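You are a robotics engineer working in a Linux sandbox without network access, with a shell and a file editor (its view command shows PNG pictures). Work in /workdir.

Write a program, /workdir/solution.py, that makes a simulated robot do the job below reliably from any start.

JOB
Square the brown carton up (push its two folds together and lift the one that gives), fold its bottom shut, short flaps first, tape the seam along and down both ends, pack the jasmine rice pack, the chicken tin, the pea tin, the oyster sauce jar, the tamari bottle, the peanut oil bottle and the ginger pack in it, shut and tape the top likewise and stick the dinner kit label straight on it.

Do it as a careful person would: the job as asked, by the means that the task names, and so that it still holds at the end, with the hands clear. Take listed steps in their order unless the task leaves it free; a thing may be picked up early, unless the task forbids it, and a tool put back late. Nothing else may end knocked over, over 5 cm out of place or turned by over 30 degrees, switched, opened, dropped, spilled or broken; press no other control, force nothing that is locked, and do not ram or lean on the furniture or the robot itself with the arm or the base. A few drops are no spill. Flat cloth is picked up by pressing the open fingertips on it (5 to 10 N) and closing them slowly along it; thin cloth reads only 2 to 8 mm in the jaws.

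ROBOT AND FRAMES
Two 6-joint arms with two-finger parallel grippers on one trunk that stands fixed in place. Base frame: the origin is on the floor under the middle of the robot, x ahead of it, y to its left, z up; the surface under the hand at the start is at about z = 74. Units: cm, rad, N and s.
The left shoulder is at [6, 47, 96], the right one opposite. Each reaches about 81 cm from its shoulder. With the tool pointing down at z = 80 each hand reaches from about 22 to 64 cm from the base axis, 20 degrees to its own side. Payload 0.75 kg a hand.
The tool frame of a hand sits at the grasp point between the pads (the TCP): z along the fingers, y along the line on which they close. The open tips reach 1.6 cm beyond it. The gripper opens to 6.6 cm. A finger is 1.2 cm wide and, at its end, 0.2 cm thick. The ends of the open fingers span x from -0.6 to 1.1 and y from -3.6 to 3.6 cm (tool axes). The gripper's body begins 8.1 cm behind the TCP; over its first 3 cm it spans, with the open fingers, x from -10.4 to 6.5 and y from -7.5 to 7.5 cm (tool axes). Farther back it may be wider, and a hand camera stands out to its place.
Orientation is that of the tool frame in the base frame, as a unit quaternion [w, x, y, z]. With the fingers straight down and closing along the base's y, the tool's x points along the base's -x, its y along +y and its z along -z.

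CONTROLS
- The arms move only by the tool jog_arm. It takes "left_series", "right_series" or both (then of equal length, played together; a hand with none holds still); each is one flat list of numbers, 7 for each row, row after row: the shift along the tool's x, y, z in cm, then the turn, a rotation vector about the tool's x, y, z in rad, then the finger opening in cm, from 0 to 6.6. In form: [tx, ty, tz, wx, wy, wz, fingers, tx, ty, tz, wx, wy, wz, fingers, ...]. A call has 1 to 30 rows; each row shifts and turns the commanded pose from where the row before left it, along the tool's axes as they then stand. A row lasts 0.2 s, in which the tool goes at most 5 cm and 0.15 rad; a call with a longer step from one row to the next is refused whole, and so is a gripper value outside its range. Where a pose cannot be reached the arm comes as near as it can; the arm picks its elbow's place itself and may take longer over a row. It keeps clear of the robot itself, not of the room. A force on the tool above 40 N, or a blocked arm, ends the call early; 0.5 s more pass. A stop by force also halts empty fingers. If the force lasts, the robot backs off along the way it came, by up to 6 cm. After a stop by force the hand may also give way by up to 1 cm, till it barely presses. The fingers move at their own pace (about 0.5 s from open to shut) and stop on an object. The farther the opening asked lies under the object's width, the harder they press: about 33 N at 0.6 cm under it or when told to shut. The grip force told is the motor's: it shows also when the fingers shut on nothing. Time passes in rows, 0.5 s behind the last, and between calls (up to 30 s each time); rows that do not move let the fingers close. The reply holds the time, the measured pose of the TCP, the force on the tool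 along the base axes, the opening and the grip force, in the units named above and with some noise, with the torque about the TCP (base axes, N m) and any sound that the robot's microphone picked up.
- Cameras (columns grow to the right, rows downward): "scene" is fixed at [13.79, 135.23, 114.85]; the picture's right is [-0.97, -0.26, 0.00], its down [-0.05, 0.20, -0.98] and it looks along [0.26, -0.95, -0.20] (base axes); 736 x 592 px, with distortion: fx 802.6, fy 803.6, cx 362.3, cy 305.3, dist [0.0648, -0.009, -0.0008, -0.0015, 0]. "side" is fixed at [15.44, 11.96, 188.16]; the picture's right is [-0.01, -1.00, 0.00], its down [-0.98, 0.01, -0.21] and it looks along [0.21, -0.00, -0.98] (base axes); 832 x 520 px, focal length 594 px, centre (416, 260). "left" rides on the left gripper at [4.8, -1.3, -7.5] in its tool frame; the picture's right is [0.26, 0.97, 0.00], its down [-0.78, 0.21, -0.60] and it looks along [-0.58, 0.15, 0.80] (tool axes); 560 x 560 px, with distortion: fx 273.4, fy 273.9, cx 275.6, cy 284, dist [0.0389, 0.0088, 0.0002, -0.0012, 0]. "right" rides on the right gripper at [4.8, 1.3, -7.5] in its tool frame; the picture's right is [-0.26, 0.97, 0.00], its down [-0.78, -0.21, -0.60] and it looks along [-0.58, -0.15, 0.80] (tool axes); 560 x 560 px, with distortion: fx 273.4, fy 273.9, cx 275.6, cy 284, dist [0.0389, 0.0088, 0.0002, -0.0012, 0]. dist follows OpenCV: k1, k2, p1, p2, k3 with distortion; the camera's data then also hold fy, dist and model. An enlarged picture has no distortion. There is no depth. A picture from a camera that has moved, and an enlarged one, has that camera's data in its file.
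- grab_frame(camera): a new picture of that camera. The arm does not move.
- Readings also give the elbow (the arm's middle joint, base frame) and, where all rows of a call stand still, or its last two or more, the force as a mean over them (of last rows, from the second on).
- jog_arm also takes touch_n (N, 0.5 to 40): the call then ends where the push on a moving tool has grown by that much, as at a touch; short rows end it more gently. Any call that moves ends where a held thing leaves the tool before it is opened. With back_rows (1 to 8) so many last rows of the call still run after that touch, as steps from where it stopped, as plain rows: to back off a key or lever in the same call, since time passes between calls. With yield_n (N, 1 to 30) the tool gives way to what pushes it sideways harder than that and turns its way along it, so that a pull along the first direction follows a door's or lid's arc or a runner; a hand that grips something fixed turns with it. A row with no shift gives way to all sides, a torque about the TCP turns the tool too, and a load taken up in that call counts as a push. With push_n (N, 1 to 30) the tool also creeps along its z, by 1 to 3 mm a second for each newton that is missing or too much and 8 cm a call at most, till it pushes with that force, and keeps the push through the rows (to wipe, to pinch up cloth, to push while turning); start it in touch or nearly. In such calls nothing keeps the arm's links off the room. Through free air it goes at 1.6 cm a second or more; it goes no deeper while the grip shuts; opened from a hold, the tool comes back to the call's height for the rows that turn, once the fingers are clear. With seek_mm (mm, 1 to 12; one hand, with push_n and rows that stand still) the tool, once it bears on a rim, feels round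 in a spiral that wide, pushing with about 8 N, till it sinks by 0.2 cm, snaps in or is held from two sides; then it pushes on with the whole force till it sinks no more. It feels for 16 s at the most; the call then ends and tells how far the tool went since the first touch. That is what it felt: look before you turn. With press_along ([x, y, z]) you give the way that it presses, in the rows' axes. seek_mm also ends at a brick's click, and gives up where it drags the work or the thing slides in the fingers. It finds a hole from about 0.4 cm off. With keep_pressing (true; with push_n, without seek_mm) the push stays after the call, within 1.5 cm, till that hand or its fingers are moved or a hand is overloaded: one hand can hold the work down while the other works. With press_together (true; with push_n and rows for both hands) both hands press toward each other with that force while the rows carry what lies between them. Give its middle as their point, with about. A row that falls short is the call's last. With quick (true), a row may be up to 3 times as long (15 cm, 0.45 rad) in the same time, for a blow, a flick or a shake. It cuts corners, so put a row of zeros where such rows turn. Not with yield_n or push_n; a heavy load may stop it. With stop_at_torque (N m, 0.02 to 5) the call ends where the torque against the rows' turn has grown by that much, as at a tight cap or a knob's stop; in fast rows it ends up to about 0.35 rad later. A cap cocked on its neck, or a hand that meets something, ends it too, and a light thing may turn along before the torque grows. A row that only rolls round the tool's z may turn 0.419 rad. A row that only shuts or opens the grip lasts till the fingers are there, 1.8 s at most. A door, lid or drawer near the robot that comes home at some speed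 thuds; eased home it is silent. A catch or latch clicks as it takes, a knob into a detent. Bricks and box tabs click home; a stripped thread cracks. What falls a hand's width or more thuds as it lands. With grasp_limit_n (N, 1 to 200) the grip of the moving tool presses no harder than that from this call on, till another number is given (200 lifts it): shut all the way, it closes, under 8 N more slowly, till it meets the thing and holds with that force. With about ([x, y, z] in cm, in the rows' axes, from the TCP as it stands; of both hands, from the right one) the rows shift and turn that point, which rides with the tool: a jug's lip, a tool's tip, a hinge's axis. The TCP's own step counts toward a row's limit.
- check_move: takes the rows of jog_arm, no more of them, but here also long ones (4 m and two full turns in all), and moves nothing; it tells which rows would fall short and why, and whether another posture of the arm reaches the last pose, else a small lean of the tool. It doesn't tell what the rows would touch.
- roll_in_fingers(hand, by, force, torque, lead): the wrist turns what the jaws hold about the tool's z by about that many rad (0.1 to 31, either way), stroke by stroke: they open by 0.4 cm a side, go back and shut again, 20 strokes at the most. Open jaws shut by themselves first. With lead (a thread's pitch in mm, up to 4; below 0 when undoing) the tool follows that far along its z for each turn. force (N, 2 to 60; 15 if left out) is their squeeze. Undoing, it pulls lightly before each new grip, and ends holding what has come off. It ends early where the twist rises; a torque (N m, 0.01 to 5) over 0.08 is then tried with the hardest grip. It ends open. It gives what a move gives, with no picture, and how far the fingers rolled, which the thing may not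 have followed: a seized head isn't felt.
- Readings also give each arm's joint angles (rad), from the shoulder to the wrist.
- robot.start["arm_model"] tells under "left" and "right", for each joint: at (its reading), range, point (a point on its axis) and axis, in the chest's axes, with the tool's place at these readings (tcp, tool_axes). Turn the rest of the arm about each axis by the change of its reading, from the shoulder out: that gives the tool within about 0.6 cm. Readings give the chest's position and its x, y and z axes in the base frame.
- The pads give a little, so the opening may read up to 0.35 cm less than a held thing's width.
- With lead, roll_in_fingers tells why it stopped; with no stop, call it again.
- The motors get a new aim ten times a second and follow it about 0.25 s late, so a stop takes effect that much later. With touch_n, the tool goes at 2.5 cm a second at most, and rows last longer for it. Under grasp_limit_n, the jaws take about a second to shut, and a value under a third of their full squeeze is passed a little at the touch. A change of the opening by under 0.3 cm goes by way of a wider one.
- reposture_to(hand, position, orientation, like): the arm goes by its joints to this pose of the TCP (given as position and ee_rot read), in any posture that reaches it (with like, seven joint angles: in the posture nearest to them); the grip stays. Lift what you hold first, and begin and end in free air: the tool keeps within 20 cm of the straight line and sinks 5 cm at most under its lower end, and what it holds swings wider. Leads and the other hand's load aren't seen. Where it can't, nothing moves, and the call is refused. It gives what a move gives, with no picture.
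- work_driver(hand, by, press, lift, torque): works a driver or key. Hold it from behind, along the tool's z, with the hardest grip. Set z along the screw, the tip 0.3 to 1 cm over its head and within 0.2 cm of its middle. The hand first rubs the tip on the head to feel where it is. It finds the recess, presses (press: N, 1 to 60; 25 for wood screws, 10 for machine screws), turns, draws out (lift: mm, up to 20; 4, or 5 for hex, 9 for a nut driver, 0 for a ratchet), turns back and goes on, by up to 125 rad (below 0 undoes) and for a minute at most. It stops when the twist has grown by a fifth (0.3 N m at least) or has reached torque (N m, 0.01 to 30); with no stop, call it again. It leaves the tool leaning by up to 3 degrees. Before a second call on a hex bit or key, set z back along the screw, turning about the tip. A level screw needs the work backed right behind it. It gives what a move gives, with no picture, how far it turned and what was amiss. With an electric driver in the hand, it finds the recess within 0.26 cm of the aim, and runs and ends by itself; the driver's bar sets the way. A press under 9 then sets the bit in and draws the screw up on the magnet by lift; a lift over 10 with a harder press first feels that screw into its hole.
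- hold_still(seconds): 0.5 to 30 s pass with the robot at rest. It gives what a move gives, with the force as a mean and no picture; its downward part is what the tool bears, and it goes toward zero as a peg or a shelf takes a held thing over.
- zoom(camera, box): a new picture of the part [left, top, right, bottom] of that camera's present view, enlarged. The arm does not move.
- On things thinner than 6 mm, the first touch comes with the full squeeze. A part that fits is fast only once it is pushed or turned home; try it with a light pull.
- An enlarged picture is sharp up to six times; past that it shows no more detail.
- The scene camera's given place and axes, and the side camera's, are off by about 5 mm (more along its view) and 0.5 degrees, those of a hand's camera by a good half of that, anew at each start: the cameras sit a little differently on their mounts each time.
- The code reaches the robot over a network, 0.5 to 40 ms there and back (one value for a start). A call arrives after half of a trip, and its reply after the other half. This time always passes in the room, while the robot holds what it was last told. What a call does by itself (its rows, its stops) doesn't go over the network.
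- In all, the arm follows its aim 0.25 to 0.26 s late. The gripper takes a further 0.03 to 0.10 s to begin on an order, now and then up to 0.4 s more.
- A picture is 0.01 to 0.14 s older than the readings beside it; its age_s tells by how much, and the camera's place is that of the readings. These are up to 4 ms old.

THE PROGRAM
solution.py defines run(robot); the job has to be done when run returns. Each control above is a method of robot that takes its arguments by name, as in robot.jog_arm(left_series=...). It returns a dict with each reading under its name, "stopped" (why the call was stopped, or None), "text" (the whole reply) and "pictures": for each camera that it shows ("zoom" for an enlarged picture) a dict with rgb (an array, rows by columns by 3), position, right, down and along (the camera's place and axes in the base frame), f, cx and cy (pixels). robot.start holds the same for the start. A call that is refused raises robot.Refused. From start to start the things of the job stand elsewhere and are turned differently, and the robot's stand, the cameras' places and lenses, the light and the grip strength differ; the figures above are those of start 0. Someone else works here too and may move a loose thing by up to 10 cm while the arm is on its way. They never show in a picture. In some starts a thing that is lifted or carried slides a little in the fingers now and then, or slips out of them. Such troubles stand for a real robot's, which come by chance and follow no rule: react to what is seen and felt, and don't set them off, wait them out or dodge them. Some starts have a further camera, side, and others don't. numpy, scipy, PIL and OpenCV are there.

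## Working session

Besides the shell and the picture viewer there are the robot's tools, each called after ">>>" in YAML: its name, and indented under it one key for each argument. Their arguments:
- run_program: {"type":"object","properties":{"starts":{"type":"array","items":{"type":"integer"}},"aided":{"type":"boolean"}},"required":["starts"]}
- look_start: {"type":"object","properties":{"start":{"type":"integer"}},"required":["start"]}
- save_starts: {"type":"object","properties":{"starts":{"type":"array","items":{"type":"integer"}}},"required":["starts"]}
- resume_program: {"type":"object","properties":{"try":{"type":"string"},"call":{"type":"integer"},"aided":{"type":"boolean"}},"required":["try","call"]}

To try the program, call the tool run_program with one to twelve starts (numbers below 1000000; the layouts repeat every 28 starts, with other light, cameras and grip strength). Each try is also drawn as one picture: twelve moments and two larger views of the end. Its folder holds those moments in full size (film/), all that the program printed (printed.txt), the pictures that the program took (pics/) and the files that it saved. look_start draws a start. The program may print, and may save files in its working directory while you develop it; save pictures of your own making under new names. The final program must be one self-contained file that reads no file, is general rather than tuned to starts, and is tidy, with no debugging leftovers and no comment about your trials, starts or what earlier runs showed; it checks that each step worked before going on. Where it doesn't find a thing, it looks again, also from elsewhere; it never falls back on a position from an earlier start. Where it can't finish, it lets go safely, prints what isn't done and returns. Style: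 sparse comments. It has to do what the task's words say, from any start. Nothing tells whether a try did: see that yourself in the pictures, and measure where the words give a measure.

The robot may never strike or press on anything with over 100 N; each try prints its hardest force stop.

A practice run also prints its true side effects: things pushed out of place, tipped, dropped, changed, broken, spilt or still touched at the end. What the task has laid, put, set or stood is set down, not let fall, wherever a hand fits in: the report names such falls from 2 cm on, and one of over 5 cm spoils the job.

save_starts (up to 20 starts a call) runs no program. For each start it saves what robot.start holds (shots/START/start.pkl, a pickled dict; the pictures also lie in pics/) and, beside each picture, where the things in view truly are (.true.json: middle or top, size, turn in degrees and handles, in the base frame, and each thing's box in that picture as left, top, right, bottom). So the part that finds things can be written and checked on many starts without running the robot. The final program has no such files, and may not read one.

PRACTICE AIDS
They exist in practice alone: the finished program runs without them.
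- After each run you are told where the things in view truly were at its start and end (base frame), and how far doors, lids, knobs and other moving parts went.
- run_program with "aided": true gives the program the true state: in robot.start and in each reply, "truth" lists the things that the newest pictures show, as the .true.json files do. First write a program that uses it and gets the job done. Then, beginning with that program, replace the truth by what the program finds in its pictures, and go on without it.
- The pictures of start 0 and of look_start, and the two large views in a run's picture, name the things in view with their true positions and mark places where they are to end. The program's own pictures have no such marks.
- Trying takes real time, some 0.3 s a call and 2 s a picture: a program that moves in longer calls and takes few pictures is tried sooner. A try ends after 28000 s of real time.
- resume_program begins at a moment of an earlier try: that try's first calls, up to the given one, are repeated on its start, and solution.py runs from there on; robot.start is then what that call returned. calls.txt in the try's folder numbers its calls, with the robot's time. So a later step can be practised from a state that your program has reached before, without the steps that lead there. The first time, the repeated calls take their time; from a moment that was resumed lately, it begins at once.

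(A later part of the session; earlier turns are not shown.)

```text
truly, at the start (base frame, cm): brown carton middle [48.0, 5.6, 74.2], turned -91.0 degrees; jasmine rice pack middle [65.0, 23.4, 78.4], turned -66.0 degrees; brown carton inside top [43.1, 5.7, 82.3], turned -91.0 degrees; chicken tin middle [35.9, 39.1, 77.0], turned 172.0 degrees; pea tin middle [48.9, 30.7, 77.7], turned -152.0 degrees; oyster sauce jar middle [40.6, 27.7, 77.3], turned -164.0 degrees; tamari bottle middle [46.2, 48.4, 78.5], turned -163.0 degrees; peanut oil bottle middle [58.7, 35.4, 78.0], turned 103.0 degrees; ginger pack middle [32.4, 27.0, 77.0], turned -53.0 degrees; dinner kit label middle [67.8, -21.4, 81.5], turned -88.0 degrees; brown carton back bottom flap middle [38.1, -10.2, 75.1], turned to 0.0 degrees (shut 90.0, open 0.0); brown carton front bottom flap middle [38.4, 5.8, 74.2], turned to 0.0 degrees (shut 90.0, open 0.0); brown carton left bottom flap middle [38.9, 8.8, 74.8], turned to 0.0 degrees (shut 90.0, open 0.0); brown carton back wall middle [47.7, -10.4, 75.1], turned to 178.0 degrees (shut 90.0, open 0.0); brown carton left wall middle [48.1, 8.6, 74.8], turned to 2.0 degrees (shut 90.0, open 0.0); brown carton back top flap middle [57.4, -10.6, 75.1], turned to 0.0 degrees (shut 90.0, open 0.0)
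truly, at the end (base frame, cm): brown carton middle [40.6, 6.5, 79.7], turned -31.0 degrees; jasmine rice pack middle [29.1, 1.8, 79.1], turned -31.0 degrees; brown carton inside top [36.4, -0.5, 74.8], turned -31.0 degrees; chicken tin middle [42.8, -1.0, 77.7], turned -93.0 degrees; pea tin middle [40.3, -6.9, 78.4], turned -104.0 degrees; oyster sauce jar middle [36.5, -1.4, 77.8], turned 95.0 degrees; tamari bottle middle [31.8, 6.4, 79.2], turned 175.0 degrees; peanut oil bottle middle [32.7, -4.3, 78.3], turned -109.0 degrees; ginger pack middle [37.5, 4.3, 77.3], turned -121.0 degrees; dinner kit label middle [33.4, -3.2, 85.5], turned -121.0 degrees; red tape gun middle [46.1, -33.7, 76.9], turned 4.0 degrees; knob bezel middle [41.7, 63.7, 74.4], turned -90.0 degrees; stove knob middle [49.7, 64.2, 75.4], turned -60.0 degrees; brown carton back top flap middle [33.8, -3.7, 85.3], turned to 90.2 degrees (shut 90.0, open 0.0); brown carton back wall middle [31.6, -7.2, 79.7], turned to 88.0 degrees (shut 90.0, open 0.0); brown carton right top flap middle [42.3, -3.9, 84.9], turned to 89.9 degrees (shut 90.0, open 0.0)
truly, parts that move: brown carton back bottom flap turns from 90 (shut) to 0 (open) degrees: 0 at the start, -7.7 to 90.4 on the way, 90 at the end; brown carton front bottom flap turns from 90 (shut) to 0 (open) degrees: 0 at the start, -1.5 to 90.4 on the way, 90 at the end; brown carton left bottom flap turns from 90 (shut) to 0 (open) degrees: 0 at the start, -4.1 to 154 on the way, 89.7 at the end; brown carton back wall turns from 90 (shut) to 0 (open) degrees: 178 at the start, 87.7 to 178 on the way, 88 at the end; brown carton left wall turns from 90 (shut) to 0 (open) degrees: 2 at the start, 2 to 135 on the way, 92 at the end; brown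 carton back top flap turns from 90 (shut) to 0 (open) degrees: 0 at the start, -118.3 to 90.3 on the way, 90.2 at the end; brown carton left top flap turns from 90 (shut) to 0 (open) degrees: 0 at the start, -102.6 to 95.3 on the way, 89.9 at the end; brown carton front top flap turns from 90 (shut) to 0 (open) degrees: 0 at the start, -113.3 to 90.3 on the way, 90.2 at the end

start 128: the program ran to its end; ended at 1167 s after 700 calls; force stops 1, the hardest at 40 N; side effects: none; picture: runs/089_start128/film.png
truly, at the start (base frame, cm): brown carton middle [30.1, -13.0, 74.2], turned -83.0 degrees; jasmine rice pack middle [61.4, -10.8, 78.4], turned -49.0 degrees; brown carton inside top [25.1, -13.6, 82.3], turned -83.0 degrees; chicken tin middle [33.2, 16.0, 77.0], turned 112.0 degrees; pea tin middle [55.3, 13.7, 77.7], turned -7.0 degrees; oyster sauce jar middle [47.0, 5.0, 77.3], turned 41.0 degrees; tamari bottle middle [42.9, 13.9, 78.5], turned 45.0 degrees; peanut oil bottle middle [30.8, 28.2, 78.0], turned -54.0 degrees; ginger pack middle [37.3, 5.3, 77.0], turned -71.0 degrees; dinner kit label middle [72.0, -46.7, 81.5], turned -88.0 degrees; brown carton left top flap middle [38.9, -8.9, 74.8], turned to 0.0 degrees (shut 90.0, open 0.0); brown carton left wall middle [29.7, -10.0, 74.8], turned to 2.0 degrees (shut 90.0, open 0.0); brown carton front top flap middle [39.6, -11.9, 74.2], turned to 0.0 degrees (shut 90.0, open 0.0); brown carton left bottom flap middle [20.5, -11.1, 74.8], turned to 0.0 degrees (shut 90.0, open 0.0); brown carton back wall middle [31.9, -28.9, 75.1], turned to 178.0 degrees (shut 90.0, open 0.0); brown carton front bottom flap middle [20.5, -14.1, 74.2], turned to 0.0 degrees (shut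 90.0, open 0.0)
truly, at the end (base frame, cm): brown carton middle [42.8, 5.0, 79.7], turned -32.0 degrees; jasmine rice pack middle [31.1, -0.1, 79.1], turned 148.0 degrees; brown carton inside top [38.4, -1.9, 74.8], turned -32.0 degrees; chicken tin middle [45.0, -2.7, 77.7], turned -151.0 degrees; pea tin middle [42.3, -8.5, 78.4], turned 60.0 degrees; oyster sauce jar middle [38.7, -3.0, 77.8], turned 58.0 degrees; tamari bottle middle [34.0, 4.9, 79.2], turned 61.0 degrees; peanut oil bottle middle [34.8, -5.6, 78.3], turned -71.0 degrees; ginger pack middle [39.6, 2.6, 77.3], turned -123.0 degrees; dinner kit label middle [35.8, -5.3, 85.5], turned -123.0 degrees; red tape gun middle [41.1, -51.6, 76.9], turned 15.0 degrees; knob bezel middle [36.7, 43.7, 74.4], turned -90.0 degrees; stove knob middle [44.7, 44.2, 75.4], turned -60.0 degrees; knob bezel middle [36.7, 51.7, 74.4], turned -90.0 degrees; stove knob middle [44.7, 51.7, 75.4], turned -120.0 degrees; igniter cap middle [52.2, 44.2, 75.5], turned -90.0 degrees
truly, parts that move: brown carton left top flap turns from 90 (shut) to 0 (open) degrees: 0 at the start, -119.2 to 99.3 on the way, 89.9 at the end; brown carton left wall turns from 90 (shut) to 0 (open) degrees: 2 at the start, 2 to 135 on the way, 91.5 at the end; brown carton front top flap turns from 90 (shut) to 0 (open) degrees: 0 at the start, -113.2 to 90.3 on the way, 90.2 at the end; brown carton left bottom flap turns from 90 (shut) to 0 (open) degrees: 0 at the start, -5.4 to 148.9 on the way, 89.7 at the end; brown carton back wall turns from 90 (shut) to 0 (open) degrees: 178 at the start, 83.8 to 178 on the way, 88.5 at the end; brown carton front bottom flap turns from 90 (shut) to 0 (open) degrees: 0 at the start, -1.4 to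 90.4 on the way, 90 at the end; brown carton right wall turns from 90 (shut) to 0 (open) degrees: 2 at the start, 2 to 135 on the way, 91.5 at the end; brown carton right top flap turns from 90 (shut) to 0 (open) degrees: -0 at the start, -110.8 to 95.4 on the way, 89.9 at the end

start 129: the program ran to its end; ended at 1073 s after 640 calls; force stops 0; side effects: none; picture: runs/089_start129/film.png
truly, at the start (base frame, cm): brown carton middle [46.4, 3.0, 74.2], turned -92.0 degrees; jasmine rice pack middle [68.6, 30.8, 78.4], turned -24.0 degrees; brown carton inside top [41.4, 3.1, 82.3], turned -92.0 degrees; chicken tin middle [47.9, 22.1, 77.0], turned 38.0 degrees; pea tin middle [36.8, 28.2, 77.7], turned -7.0 degrees; oyster sauce jar middle [47.8, 36.2, 77.3], turned -87.0 degrees; tamari bottle middle [54.4, 43.3, 78.5], turned -103.0 degrees; peanut oil bottle middle [34.3, 18.7, 78.0], turned 145.0 degrees; ginger pack middle [66.1, 8.8, 77.0], turned 141.0 degrees; dinner kit label middle [69.3, -39.7, 81.5], turned -87.0 degrees; brown carton back bottom flap middle [36.2, -12.7, 75.1], turned to 0.0 degrees (shut 90.0, open 0.0); brown carton right bottom flap middle [36.5, -15.7, 74.5], turned to -0.0 degrees (shut 90.0, open 0.0); brown carton back wall middle [45.8, -13.0, 75.1], turned to 178.0 degrees (shut 90.0, open 0.0); brown carton front bottom flap middle [36.8, 3.3, 74.2], turned to 0.0 degrees (shut 90.0, open 0.0); brown carton left bottom flap middle [37.3, 6.3, 74.8], turned to 0.0 degrees (shut 90.0, open 0.0); brown carton right wall middle [45.7, -16.0, 74.5], turned to 2.0 degrees (shut 90.0, open 0.0)
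truly, at the end (base frame, cm): brown carton middle [40.5, 6.5, 79.7], turned -32.0 degrees; jasmine rice pack middle [28.5, 1.7, 79.1], turned -32.0 degrees; brown carton inside top [36.2, -0.4, 74.8], turned -32.0 degrees; oyster sauce jar middle [36.0, -1.5, 77.8], turned -106.0 degrees; tamari bottle middle [31.4, 6.9, 79.2], turned -126.0 degrees; peanut oil bottle middle [32.3, -3.9, 78.3], turned 74.0 degrees; ginger pack middle [37.3, 4.6, 77.3], turned 56.0 degrees; dinner kit label middle [33.5, -3.4, 85.5], turned -122.0 degrees; red tape gun middle [44.7, -35.3, 76.9], turned 7.0 degrees; knob bezel middle [41.7, 58.7, 74.4], turned -90.0 degrees; stove knob middle [49.7, 59.2, 75.4], turned -60.0 degrees; knob bezel middle [41.7, 66.7, 74.4], turned -90.0 degrees; igniter cap middle [57.2, 59.2, 75.5], turned -90.0 degrees; stove knob middle [49.7, 66.7, 75.4], turned -120.0 degrees; brown carton back top flap middle [33.4, -3.6, 85.3], turned to 90.2 degrees (shut 90.0, open 0.0); brown carton left top flap middle [29.7, 3.4, 84.9], turned to 90.0 degrees (shut 90.0, open 0.0)
truly, parts that move: brown carton back bottom flap turns from 90 (shut) to 0 (open) degrees: 0 at the start, -7.8 to 90.4 on the way, 90 at the end; brown carton right bottom flap turns from 90 (shut) to 0 (open) degrees: -0 at the start, -0.9 to 153 on the way, 89.7 at the end; brown carton back wall turns from 90 (shut) to 0 (open) degrees: 178 at the start, 87.7 to 178 on the way, 87.7 at the end; brown carton front bottom flap turns from 90 (shut) to 0 (open) degrees: 0 at the start, -5.1 to 90.4 on the way, 90.1 at the end; brown carton left bottom flap turns from 90 (shut) to 0 (open) degrees: 0 at the start, -4.2 to 154.5 on the way, 89.7 at the end; brown carton right wall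 turns from 90 (shut) to 0 (open) degrees: 2 at the start, 2 to 135 on the way, 92.3 at the end; brown carton left wall turns from 90 (shut) to 0 (open) degrees: 2 at the start, 2 to 135 on the way, 92.3 at the end; brown carton left top flap turns from 90 (shut) to 0 (open) degrees: 0 at the start, -102.7 to 100.3 on the way, 90 at the end

start 130: the program ran to its end; ended at 1194 s after 706 calls; force stops 0; side effects: none; picture: runs/089_start130/film.png
truly, at the start (base frame, cm): brown carton middle [36.6, -3.6, 74.2], turned -102.0 degrees; jasmine rice pack middle [48.7, 23.3, 78.4], turned -121.0 degrees; brown carton inside top [31.8, -2.6, 82.3], turned -102.0 degrees; chicken tin middle [32.8, 34.2, 77.0], turned 180.0 degrees; pea tin middle [30.1, 16.3, 77.7], turned -29.0 degrees; oyster sauce jar middle [36.8, 24.9, 77.3], turned -37.0 degrees; tamari bottle middle [47.8, 31.4, 78.5], turned 67.0 degrees; peanut oil bottle middle [58.5, 31.3, 78.0], turned -38.0 degrees; ginger pack middle [46.2, 12.4, 77.0], turned -73.0 degrees; dinner kit label middle [67.0, -43.1, 81.5], turned -86.0 degrees; brown carton back wall middle [33.3, -19.3, 75.1], turned to 178.0 degrees (shut 90.0, open 0.0); brown carton back bottom flap middle [23.9, -17.3, 75.1], turned to 0.0 degrees (shut 90.0, open 0.0); brown carton left wall middle [37.3, -0.7, 74.8], turned to 2.0 degrees (shut 90.0, open 0.0); brown carton front bottom flap middle [27.2, -1.6, 74.2], turned to 0.0 degrees (shut 90.0, open 0.0); brown carton back top flap middle [42.7, -21.3, 75.1], turned to 0.0 degrees (shut 90.0, open 0.0); brown carton left bottom flap middle [28.2, 1.2, 74.8], turned to 0.0 degrees (shut 90.0, open 0.0)
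truly, at the end (base frame, cm): brown carton middle [41.0, 5.8, 79.7], turned -32.0 degrees; jasmine rice pack middle [29.5, 1.0, 79.1], turned 148.0 degrees; brown carton inside top [36.7, -1.2, 74.8], turned -32.0 degrees; chicken tin middle [43.0, -1.8, 77.7], turned 157.0 degrees; pea tin middle [40.3, -7.5, 78.4], turned -13.0 degrees; oyster sauce jar middle [36.8, -2.3, 77.8], turned 10.0 degrees; tamari bottle middle [31.9, 5.9, 79.2], turned 64.0 degrees; peanut oil bottle middle [32.6, -4.7, 78.3], turned -117.0 degrees; ginger pack middle [37.7, 3.5, 77.3], turned 58.0 degrees; dinner kit label middle [34.2, -4.2, 85.5], turned -122.0 degrees; red tape gun middle [42.1, -47.0, 76.9], turned 4.0 degrees; igniter cap middle [52.2, 54.2, 75.5], turned -90.0 degrees; stove knob middle [44.7, 61.7, 75.4], turned -120.0 degrees; battery middle [52.7, 61.7, 76.9], turned -90.0 degrees; battery stand middle [52.7, 61.7, 74.9], turned -90.0 degrees; brown carton back top flap middle [34.0, -4.4, 85.3], turned to 90.3 degrees (shut 90.0, open 0.0)
truly, parts that move: brown carton back wall turns from 90 (shut) to 0 (open) degrees: 178 at the start, 83.9 to 178 on the way, 88.1 at the end; brown carton back bottom flap turns from 90 (shut) to 0 (open) degrees: 0 at the start, -7.6 to 90.4 on the way, 90 at the end; brown carton left wall turns from 90 (shut) to 0 (open) degrees: 2 at the start, 2 to 135 on the way, 91.8 at the end; brown carton front bottom flap turns from 90 (shut) to 0 (open) degrees: 0 at the start, -2.1 to 90.4 on the way, 90 at the end; brown carton back top flap turns from 90 (shut) to 0 (open) degrees: 0 at the start, -115.9 to 90.5 on the way, 90.3 at the end; brown carton left bottom flap turns from 90 (shut) to 0 (open) degrees: 0 at the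 start, -4.7 to 154.4 on the way, 89.7 at the end; brown carton right bottom flap turns from 90 (shut) to 0 (open) degrees: -0 at the start, -0.7 to 152.3 on the way, 89.7 at the end; brown carton left top flap turns from 90 (shut) to 0 (open) degrees: 0 at the start, -102.3 to 98.4 on the way, 90 at the end

start 131: the program ran to its end; ended at 1348 s after 787 calls; force stops 0; side effects: none; picture: runs/089_start131/film.png
truly, at the start (base frame, cm): brown carton middle [38.8, 3.2, 74.2], turned -91.0 degrees; jasmine rice pack middle [63.7, 23.0, 78.4], turned 136.0 degrees; brown carton inside top [33.8, 3.4, 82.3], turned -91.0 degrees; chicken tin middle [31.6, 24.5, 77.0], turned 147.0 degrees; pea tin middle [41.1, 21.2, 77.7], turned 162.0 degrees; oyster sauce jar middle [49.5, 20.2, 77.3], turned 9.0 degrees; tamari bottle middle [62.7, 32.7, 78.5], turned -121.0 degrees; peanut oil bottle middle [34.3, 41.3, 78.0], turned 37.0 degrees; ginger pack middle [52.1, 33.9, 77.0], turned 109.0 degrees; dinner kit label middle [73.9, -37.4, 81.5], turned -58.0 degrees; brown carton back wall middle [38.5, -12.7, 75.1], turned to 178.0 degrees (shut 90.0, open 0.0); brown carton back bottom flap middle [28.8, -12.5, 75.1], turned to 0.0 degrees (shut 90.0, open 0.0); brown carton front bottom flap middle [29.2, 3.5, 74.2], turned to 0.0 degrees (shut 90.0, open 0.0); brown carton left wall middle [38.9, 6.3, 74.8], turned to 2.0 degrees (shut 90.0, open 0.0); brown carton back top flap middle [48.1, -12.9, 75.1], turned to 0.0 degrees (shut 90.0, open 0.0); brown carton left bottom flap middle [29.6, 6.5, 74.8], turned to 0.0 degrees (shut 90.0, open 0.0)
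truly, at the end (base frame, cm): brown carton middle [40.9, 6.1, 79.7], turned -32.0 degrees; jasmine rice pack middle [29.1, 1.3, 79.1], turned 147.0 degrees; brown carton inside top [36.6, -0.8, 74.8], turned -32.0 degrees; chicken tin middle [42.9, -1.4, 77.7], turned -75.0 degrees; pea tin middle [40.4, -7.2, 78.4], turned 50.0 degrees; oyster sauce jar middle [36.9, -1.7, 77.8], turned -7.0 degrees; tamari bottle middle [32.3, 6.4, 79.2], turned -127.0 degrees; peanut oil bottle middle [32.6, -4.1, 78.3], turned -99.0 degrees; ginger pack middle [37.7, 4.1, 77.3], turned 55.0 degrees; dinner kit label middle [33.6, -4.0, 85.5], turned -123.0 degrees; red tape gun middle [46.9, -30.9, 76.9], turned 15.0 degrees; knob bezel middle [41.7, 58.7, 74.4], turned -90.0 degrees; stove knob middle [49.7, 59.2, 75.4], turned -60.0 degrees; knob bezel middle [41.7, 66.7, 74.4], turned -90.0 degrees; igniter cap middle [57.2, 59.2, 75.5], turned -90.0 degrees; stove knob middle [49.7, 66.7, 75.4], turned -120.0 degrees
truly, parts that move: brown carton back wall turns from 90 (shut) to 0 (open) degrees: 178 at the start, 87.7 to 178 on the way, 88.1 at the end; brown carton back bottom flap turns from 90 (shut) to 0 (open) degrees: 0 at the start, -8.7 to 90.4 on the way, 90 at the end; brown carton front bottom flap turns from 90 (shut) to 0 (open) degrees: 0 at the start, -7.2 to 90.4 on the way, 90 at the end; brown carton left wall turns from 90 (shut) to 0 (open) degrees: 2 at the start, 2 to 135 on the way, 91.9 at the end; brown carton back top flap turns from 90 (shut) to 0 (open) degrees: 0 at the start, -114.6 to 90.6 on the way, 90.3 at the end; brown carton left bottom flap turns from 90 (shut) to 0 (open) degrees: 0 at the start, -2.4 to 150.7 on the way, 89.7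 at the end; brown carton left top flap turns from 90 (shut) to 0 (open) degrees: 0 at the start, -102.6 to 100.2 on the way, 90 at the end; brown carton front top flap turns from 90 (shut) to 0 (open) degrees: 0 at the start, -117.2 to 90.3 on the way, 90.2 at the end
the flat carton is not clearly seen
the flat carton is not clearly seen

start 132: the program ran to its end; ended at 1100 s after 633 calls; force stops 0; side effects: none; picture: runs/089_start132/film.png
truly, at the start (base frame, cm): brown carton middle [39.7, 8.0, 74.2], turned -90.0 degrees; jasmine rice pack middle [58.8, 29.3, 78.4], turned -133.0 degrees; brown carton inside top [34.7, 8.0, 82.3], turned -90.0 degrees; chicken tin middle [58.4, 9.9, 77.0], turned 156.0 degrees; pea tin middle [57.4, 47.0, 77.7], turned 44.0 degrees; oyster sauce jar middle [32.5, 31.1, 77.3], turned 40.0 degrees; tamari bottle middle [41.8, 33.1, 78.5], turned -3.0 degrees; peanut oil bottle middle [44.5, 50.3, 78.0], turned 162.0 degrees; ginger pack middle [23.9, 29.5, 77.0], turned -174.0 degrees; dinner kit label middle [61.7, -31.0, 81.5], turned -90.0 degrees; brown carton back bottom flap middle [30.1, -8.0, 75.1], turned to 0.0 degrees (shut 90.0, open 0.0); brown carton front bottom flap middle [30.1, 8.0, 74.2], turned to 0.0 degrees (shut 90.0, open 0.0); brown carton left bottom flap middle [30.5, 11.0, 74.8], turned to 0.0 degrees (shut 90.0, open 0.0); brown carton back wall middle [39.7, -8.0, 75.1], turned to 178.0 degrees (shut 90.0, open 0.0); brown carton left wall middle [39.7, 11.0, 74.8], turned to 2.0 degrees (shut 90.0, open 0.0); brown carton back top flap middle [49.3, -8.0, 75.1], turned to 0.0 degrees (shut 90.0, open 0.0)
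truly, at the end (base frame, cm): brown carton middle [42.4, 6.2, 79.7], turned -31.0 degrees; jasmine rice pack middle [30.6, 1.1, 79.1], turned 148.0 degrees; brown carton inside top [38.2, -0.8, 74.8], turned -31.0 degrees; chicken tin middle [44.5, -1.3, 77.7], turned 3.0 degrees; pea tin middle [41.8, -7.2, 78.4], turned -3.0 degrees; oyster sauce jar middle [38.1, -1.9, 77.8], turned -17.0 degrees; tamari bottle middle [33.5, 6.3, 79.2], turned -1.0 degrees; peanut oil bottle middle [34.5, -4.7, 78.3], turned 100.0 degrees; ginger pack middle [39.4, 4.0, 77.3], turned 59.0 degrees; dinner kit label middle [35.5, -3.1, 85.5], turned -121.0 degrees; red tape gun middle [41.1, -33.5, 76.9], turned 10.0 degrees; knob bezel middle [36.7, 63.7, 74.4], turned -90.0 degrees; stove knob middle [44.7, 64.2, 75.4], turned -60.0 degrees; igniter cap middle [52.2, 64.2, 75.5], turned -90.0 degrees; label feeder middle [64.3, -31.0, 77.7], turned -90.0 degrees; brown carton back top flap middle [35.6, -4.0, 85.3], turned to 90.2 degrees (shut 90.0, open 0.0)
truly, parts that move: brown carton back bottom flap turns from 90 (shut) to 0 (open) degrees: 0 at the start, -9.3 to 90.4 on the way, 90 at the end; brown carton front bottom flap turns from 90 (shut) to 0 (open) degrees: 0 at the start, -4.2 to 90.4 on the way, 90 at the end; brown carton left bottom flap turns from 90 (shut) to 0 (open) degrees: 0 at the start, -2.8 to 150.5 on the way, 89.7 at the end; brown carton back wall turns from 90 (shut) to 0 (open) degrees: 178 at the start, 87.7 to 178 on the way, 87.9 at the end; brown carton left wall turns from 90 (shut) to 0 (open) degrees: 2 at the start, 2 to 135 on the way, 92.1 at the end; brown carton back top flap turns from 90 (shut) to 0 (open) degrees: 0 at the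 start, -114.2 to 90.3 on the way, 90.2 at the end; brown carton left top flap turns from 90 (shut) to 0 (open) degrees: 0 at the start, -116.1 to 98.4 on the way, 89.9 at the end; brown carton front top flap turns from 90 (shut) to 0 (open) degrees: 0 at the start, -115.1 to 90.3 on the way, 90.2 at the end

start 133: the program ran to its end; ended at 658 s after 362 calls; force stops 0; side effects: kit rice was dropped, not set down; jasmine rice pack was let fall 11 cm into its place; picture: runs/089_start133/film.png
truly, at the start (base frame, cm): brown carton middle [41.2, 9.5, 74.2], turned -60.0 degrees; jasmine rice pack middle [42.6, 35.3, 78.4], turned 139.0 degrees; brown carton inside top [36.9, 7.1, 82.3], turned -60.0 degrees; chicken tin middle [60.9, 9.0, 77.0], turned -11.0 degrees; pea tin middle [52.7, 30.3, 77.7], turned 137.0 degrees; oyster sauce jar middle [66.0, 30.8, 77.3], turned -105.0 degrees; tamari bottle middle [33.9, 47.6, 78.5], turned -128.0 degrees; peanut oil bottle middle [35.6, 26.5, 78.0], turned 121.0 degrees; ginger pack middle [28.4, 39.0, 77.0], turned 33.0 degrees; dinner kit label middle [71.8, -31.6, 81.5], turned -51.0 degrees; brown carton back bottom flap middle [40.9, -9.1, 75.1], turned to 0.0 degrees (shut 90.0, open 0.0); brown carton front bottom flap middle [32.9, 4.7, 74.2], turned to 0.0 degrees (shut 90.0, open 0.0); brown carton left bottom flap middle [31.7, 7.5, 74.8], turned to 0.0 degrees (shut 90.0, open 0.0); brown carton right bottom flap middle [42.8, -11.5, 74.5], turned to -0.0 degrees (shut 90.0, open 0.0); brown carton back wall middle [49.2, -4.3, 75.1], turned to 178.0 degrees (shut 90.0, open 0.0); brown carton left wall middle [39.7, 12.1, 74.8], turned to 2.0 degrees (shut 90.0, open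 0.0)
truly, at the end (base frame, cm): brown carton middle [41.1, 5.6, 79.7], turned -33.0 degrees; jasmine rice pack middle [23.2, 54.8, 76.0], turned -157.0 degrees; brown carton inside top [36.6, -1.2, 74.8], turned -33.0 degrees; chicken tin middle [40.6, 50.7, 77.0], turned -86.0 degrees; pea tin middle [49.8, 50.5, 77.7], turned 157.0 degrees; oyster sauce jar middle [66.0, 30.8, 77.3], turned -105.0 degrees; tamari bottle middle [33.9, 47.6, 78.5], turned -128.0 degrees; peanut oil bottle middle [58.8, 50.2, 78.0], turned -27.0 degrees; ginger pack middle [28.4, 39.0, 77.0], turned 33.0 degrees; dinner kit label middle [71.8, -31.6, 81.5], turned -51.0 degrees; red tape gun middle [42.7, -38.3, 76.9], turned -19.0 degrees; brown carton back top flap middle [29.6, -10.9, 86.8], turned to -68.0 degrees (shut 90.0, open 0.0); knob bezel middle [36.7, 63.7, 74.4], turned -90.0 degrees; brown carton front top flap middle [43.1, 8.7, 87.0], turned to -65.0 degrees (shut 90.0, open 0.0); stove knob middle [44.7, 64.2, 75.4], turned -60.0 degrees; brown carton left top flap middle [24.1, 7.1, 86.9], turned to -60.3 degrees (shut 90.0, open 0.0)
truly, parts that move: brown carton back bottom flap turns from 90 (shut) to 0 (open) degrees: 0 at the start, -6.8 to 90.4 on the way, 90 at the end; brown carton front bottom flap turns from 90 (shut) to 0 (open) degrees: 0 at the start, -1.5 to 90.3 on the way, 90.2 at the end; brown carton left bottom flap turns from 90 (shut) to 0 (open) degrees: 0 at the start, -4.1 to 150.5 on the way, 89.9 at the end; brown carton right bottom flap turns from 90 (shut) to 0 (open) degrees: -0 at the start, -0.7 to 149.9 on the way, 89.9 at the end; brown carton back wall turns from 90 (shut) to 0 (open) degrees: 178 at the start, 84.9 to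 178 on the way, 87.9 at the end; brown carton left wall turns from 90 (shut) to 0 (open) degrees: 2 at the start, 2 to 135 on the way, 92.1 at the end; brown carton left top flap turns from 90 (shut) to 0 (open) degrees: 0 at the start, -102.2 to 0 on the way, -60.3 at the end; brown carton front top flap turns from 90 (shut) to 0 (open) degrees: 0 at the start, -110.5 to 1.9 on the way, -65 at the end
the peanut oil bottle slipped out of the fingers
the jasmine rice pack slipped out of the fingers
the jasmine rice pack lies out of reach
the jasmine rice pack lies out of reach
the jasmine rice pack lies out of reach
the jasmine rice pack lies out of reach
the jasmine rice pack lies out of reach
the jasmine rice pack lies out of reach
the jasmine rice pack lies out of reach
Stopped because the jasmine rice pack lies out of reach. Not done: pack the jasmine rice pack, pack the chicken tin, pack the pea tin, pack the oyster sauce jar, pack the tamari bottle, pack the peanut oil bottle, pack the ginger pack, fold the top, tape the top, stick the label on

start 134: the program ran to its end; ended at 1034 s after 606 calls; force stops 0; side effects: none; picture: runs/089_start134/film.png
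truly, at the start (base frame, cm): brown carton middle [45.3, -6.1, 74.2], turned -82.0 degrees; jasmine rice pack middle [55.2, 29.1, 78.4], turned -14.0 degrees; brown carton inside top [40.4, -6.8, 82.3], turned -82.0 degrees; chicken tin middle [60.7, 36.9, 77.0], turned -178.0 degrees; pea tin middle [41.2, 31.5, 77.7], turned 104.0 degrees; oyster sauce jar middle [30.0, 16.0, 77.3], turned 8.0 degrees; tamari bottle middle [31.2, 30.1, 78.5], turned 166.0 degrees; peanut oil bottle middle [47.3, 21.7, 78.0], turned -125.0 degrees; ginger pack middle [30.7, 37.3, 77.0], turned 100.0 degrees; dinner kit label middle [64.7, -37.3, 81.5], turned -98.0 degrees; brown carton left bottom flap middle [35.8, -4.4, 74.8], turned to 0.0 degrees (shut 90.0, open 0.0); brown carton front bottom flap middle [35.8, -7.5, 74.2], turned to 0.0 degrees (shut 90.0, open 0.0); brown carton left wall middle [44.9, -3.1, 74.8], turned to 2.0 degrees (shut 90.0, open 0.0); brown carton back bottom flap middle [38.0, -23.3, 75.1], turned to 0.0 degrees (shut 90.0, open 0.0); brown carton right bottom flap middle [38.8, -26.2, 74.5], turned to -0.0 degrees (shut 90.0, open 0.0); brown carton back wall middle [47.5, -22.0, 75.1], turned to 178.0 degrees (shut 90.0, open 0.0)
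truly, at the end (base frame, cm): brown carton middle [42.1, 5.0, 79.7], turned -31.0 degrees; jasmine rice pack middle [30.2, -0.2, 79.1], turned -31.0 degrees; brown carton inside top [38.0, -2.0, 74.8], turned -31.0 degrees; chicken tin middle [44.6, -2.5, 77.7], turned 160.0 degrees; pea tin middle [41.6, -8.6, 78.4], turned 94.0 degrees; oyster sauce jar middle [38.1, -3.0, 77.8], turned 42.0 degrees; tamari bottle middle [33.1, 5.1, 79.2], turned 174.0 degrees; peanut oil bottle middle [34.5, -5.8, 78.3], turned -110.0 degrees; ginger pack middle [39.1, 2.8, 77.3], turned 59.0 degrees; dinner kit label middle [35.3, -4.8, 85.5], turned -121.0 degrees; red tape gun middle [43.2, -46.9, 76.9], turned 3.0 degrees; knob bezel middle [36.7, 53.7, 74.4], turned -90.0 degrees; stove knob middle [44.7, 54.2, 75.4], turned -60.0 degrees; knob bezel middle [36.7, 61.7, 74.4], turned -90.0 degrees; igniter cap middle [52.2, 54.2, 75.5], turned -90.0 degrees; stove knob middle [44.7, 61.7, 75.4], turned -120.0 degrees
truly, parts that move: brown carton left bottom flap turns from 90 (shut) to 0 (open) degrees: 0 at the start, -4.7 to 149.3 on the way, 89.7 at the end; brown carton front bottom flap turns from 90 (shut) to 0 (open) degrees: 0 at the start, -2.5 to 90.4 on the way, 90 at the end; brown carton left wall turns from 90 (shut) to 0 (open) degrees: 2 at the start, 2 to 135 on the way, 92.1 at the end; brown carton back bottom flap turns from 90 (shut) to 0 (open) degrees: 0 at the start, -3.7 to 90.4 on the way, 90 at the end; brown carton right bottom flap turns from 90 (shut) to 0 (open) degrees: -0 at the start, -2.4 to 153.4 on the way, 89.7 at the end; brown carton back wall turns from 90 (shut) to 0 (open) degrees: 178 at the start, 86.9 to 178 on the way,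 87.9 at the end; brown carton right wall turns from 90 (shut) to 0 (open) degrees: 2 at the start, 2 to 135 on the way, 92.1 at the end; brown carton left top flap turns from 90 (shut) to 0 (open) degrees: 0 at the start, -116.9 to 98.6 on the way, 90 at the end

start 135: the program ran to its end; ended at 1073 s after 626 calls; force stops 0; side effects: none; picture: runs/089_start135/film.png
truly, at the start (base frame, cm): brown carton middle [35.9, -10.3, 74.2], turned -83.0 degrees; jasmine rice pack middle [58.3, 27.2, 78.4], turned -121.0 degrees; brown carton inside top [31.0, -10.9, 82.3], turned -83.0 degrees; chicken tin middle [35.0, 26.4, 77.0], turned -70.0 degrees; pea tin middle [58.9, 18.8, 77.7], turned 79.0 degrees; oyster sauce jar middle [61.4, 5.9, 77.3], turned -54.0 degrees; tamari bottle middle [44.1, 14.0, 78.5], turned -21.0 degrees; peanut oil bottle middle [51.3, 10.8, 78.0], turned -35.0 degrees; ginger pack middle [37.9, 7.1, 77.0], turned 152.0 degrees; dinner kit label middle [74.9, -42.5, 81.5], turned -107.0 degrees; brown carton left bottom flap middle [26.3, -8.4, 74.8], turned to 0.0 degrees (shut 90.0, open 0.0); brown carton left wall middle [35.5, -7.3, 74.8], turned to 2.0 degrees (shut 90.0, open 0.0); brown carton front bottom flap middle [26.3, -11.5, 74.2], turned to 0.0 degrees (shut 90.0, open 0.0); brown carton back bottom flap middle [28.2, -27.3, 75.1], turned to 0.0 degrees (shut 90.0, open 0.0); brown carton back wall middle [37.7, -26.2, 75.1], turned to 178.0 degrees (shut 90.0, open 0.0); brown carton left top flap middle [44.7, -6.3, 74.8], turned to 0.0 degrees (shut 90.0, open 0.0)
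truly, at the end (base frame, cm): brown carton middle [40.3, 6.5, 79.7], turned -32.0 degrees; jasmine rice pack middle [28.6, 1.4, 79.1], turned 149.0 degrees; brown carton inside top [36.0, -0.4, 74.8], turned -32.0 degrees; chicken tin middle [42.5, -1.1, 77.7], turned -71.0 degrees; pea tin middle [40.0, -6.9, 78.4], turned -164.0 degrees; oyster sauce jar middle [36.2, -1.6, 77.8], turned -62.0 degrees; tamari bottle middle [31.5, 6.6, 79.2], turned -4.0 degrees; peanut oil bottle middle [32.3, -4.2, 78.3], turned -65.0 degrees; ginger pack middle [37.2, 4.0, 77.3], turned 58.0 degrees; dinner kit label middle [33.2, -3.1, 85.5], turned -122.0 degrees; red tape gun middle [45.0, -51.6, 76.9], turned 8.0 degrees; stove knob middle [44.7, 49.2, 75.4], turned -60.0 degrees; knob bezel middle [36.7, 56.7, 74.4], turned -90.0 degrees; stove knob middle [44.7, 56.7, 75.4], turned -120.0 degrees; igniter cap middle [52.2, 49.2, 75.5], turned -90.0 degrees; battery middle [52.7, 56.7, 76.9], turned -90.0 degrees
truly, parts that move: brown carton left bottom flap turns from 90 (shut) to 0 (open) degrees: 0 at the start, -4.3 to 145.9 on the way, 89.7 at the end; brown carton left wall turns from 90 (shut) to 0 (open) degrees: 2 at the start, 2 to 135 on the way, 91.5 at the end; brown carton front bottom flap turns from 90 (shut) to 0 (open) degrees: 0 at the start, -3.8 to 90.4 on the way, 90 at the end; brown carton back bottom flap turns from 90 (shut) to 0 (open) degrees: 0 at the start, -4.9 to 90.4 on the way, 90 at the end; brown carton back wall turns from 90 (shut) to 0 (open) degrees: 178 at the start, 84.4 to 178 on the way, 88.5 at the end; brown carton left top flap turns from 90 (shut) to 0 (open) degrees: 0 at the start, -102.3 to 97.1 on the way, 89.9 at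 the end; brown carton back top flap turns from 90 (shut) to 0 (open) degrees: 0 at the start, -114.1 to 90.3 on the way, 90.2 at the end; brown carton front top flap turns from 90 (shut) to 0 (open) degrees: 0 at the start, -112 to 90.3 on the way, 90.2 at the end
```

```bash
cd /workdir; python3 dev/ends.py 089; cat dev/ends.py; tail -45 runs/089_start133/calls.txt | tr '\n' ';'; ls runs/089_start133/pics | tail -24 | tr '\n' ' '; ls runs/089_start133 runs/089_start133/film
```

```text
"""python3 dev/ends.py RUN -> v/a.jpg : far end, near end, label of clean runs"""
import sys,glob
from PIL import Image,ImageDraw
run=sys.argv[1]
dirs=sorted(glob.glob(f'/workdir/runs/{run}_start*'),key=lambda d:int(d.split('start')[1]))
S=260; H=220
M=Image.new('RGB',(S*6,H*((len(dirs)+1)//2)))
for r,d in enumerate(dirs):
    fs=sorted((f for f in glob.glob(d+'/pics/*.png') if not f.split('/')[-1].startswith('000')),key=lambda f:int(f.split('/')[-1].split('_')[0]))
    L=[i for i,f in enumerate(fs) if 'left' in f.split('/')[-1]]
    for k,f in enumerate((fs[L[-2]-1],fs[L[-2]],fs[-1])):
        im=Image.open(f).convert('RGB').crop((110,40,450,328) if k<2 else (70,0,490,355)).resize((S,H),Image.LANCZOS)
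        ImageDraw.Draw(im).text((3,3),d.split('start')[1]+' '+f.split('/')[-1][:3],fill=(255,255,0))
        M.paste(im,((k+3*(r%2))*S,(r//2)*H))
M.save('/workdir/v/a.jpg',quality=90)
318 563.9 s jog_arm;319 565.5 s jog_arm;320 572.0 s jog_arm;321 574.8 s jog_arm;322 577.2 s jog_arm;323 578.5 s jog_arm;324 579.6 s jog_arm;325 583.6 s jog_arm;326 590.3 s jog_arm;327 591.4 s jog_arm;328 592.4 s hold_still;329 592.4 s grab_frame;330 594.2 s jog_arm;331 597.2 s jog_arm;332 600.1 s jog_arm;333 608.6 s hold_still;334 610.7 s jog_arm;335 614.7 s jog_arm;336 623.2 s hold_still;337 625.1 s jog_arm;338 628.1 s jog_arm;339 630.6 s jog_arm;340 631.6 s hold_still;341 631.6 s grab_frame;342 635.0 s jog_arm;343 636.1 s hold_still;344 636.1 s grab_frame;345 637.2 s jog_arm;346 638.2 s hold_still;347 638.2 s grab_frame;348 639.6 s jog_arm;349 641.0 s jog_arm;350 642.2 s jog_arm;351 644.7 s jog_arm;352 645.5 s reposture_to;353 646.2 s reposture_to;354 647.5 s jog_arm;355 648.4 s jog_arm;356 650.1 s jog_arm;357 651.1 s hold_still;358 651.1 s grab_frame;359 653.3 s jog_arm;360 654.3 s hold_still;361 654.3 s grab_frame;362 658.1 s jog_arm;296_left.json 296_left.png 308_left.json 308_left.png 344_right.json 344_right.png 347_right.json 347_right.png 351_right.json 351_right.png 354_left.json 354_left.png 373_left.json 373_left.png 386_left.json 386_left.png 389_left.json 389_left.png 392_left.json 392_left.png 403_left.json 403_left.png 406_left.json 406_left.png runs/089_start133:
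calls.txt
film
film.png
pics
printed.txt
solution.py

runs/089_start133/film:
00_0s.png
01_22s.png
02_55s.png
03_78s.png
04_112s.png
05_154s.png
06_205s.png
07_264s.png
08_334s.png
09_424s.png
10_561s.png
11_658s.png
```

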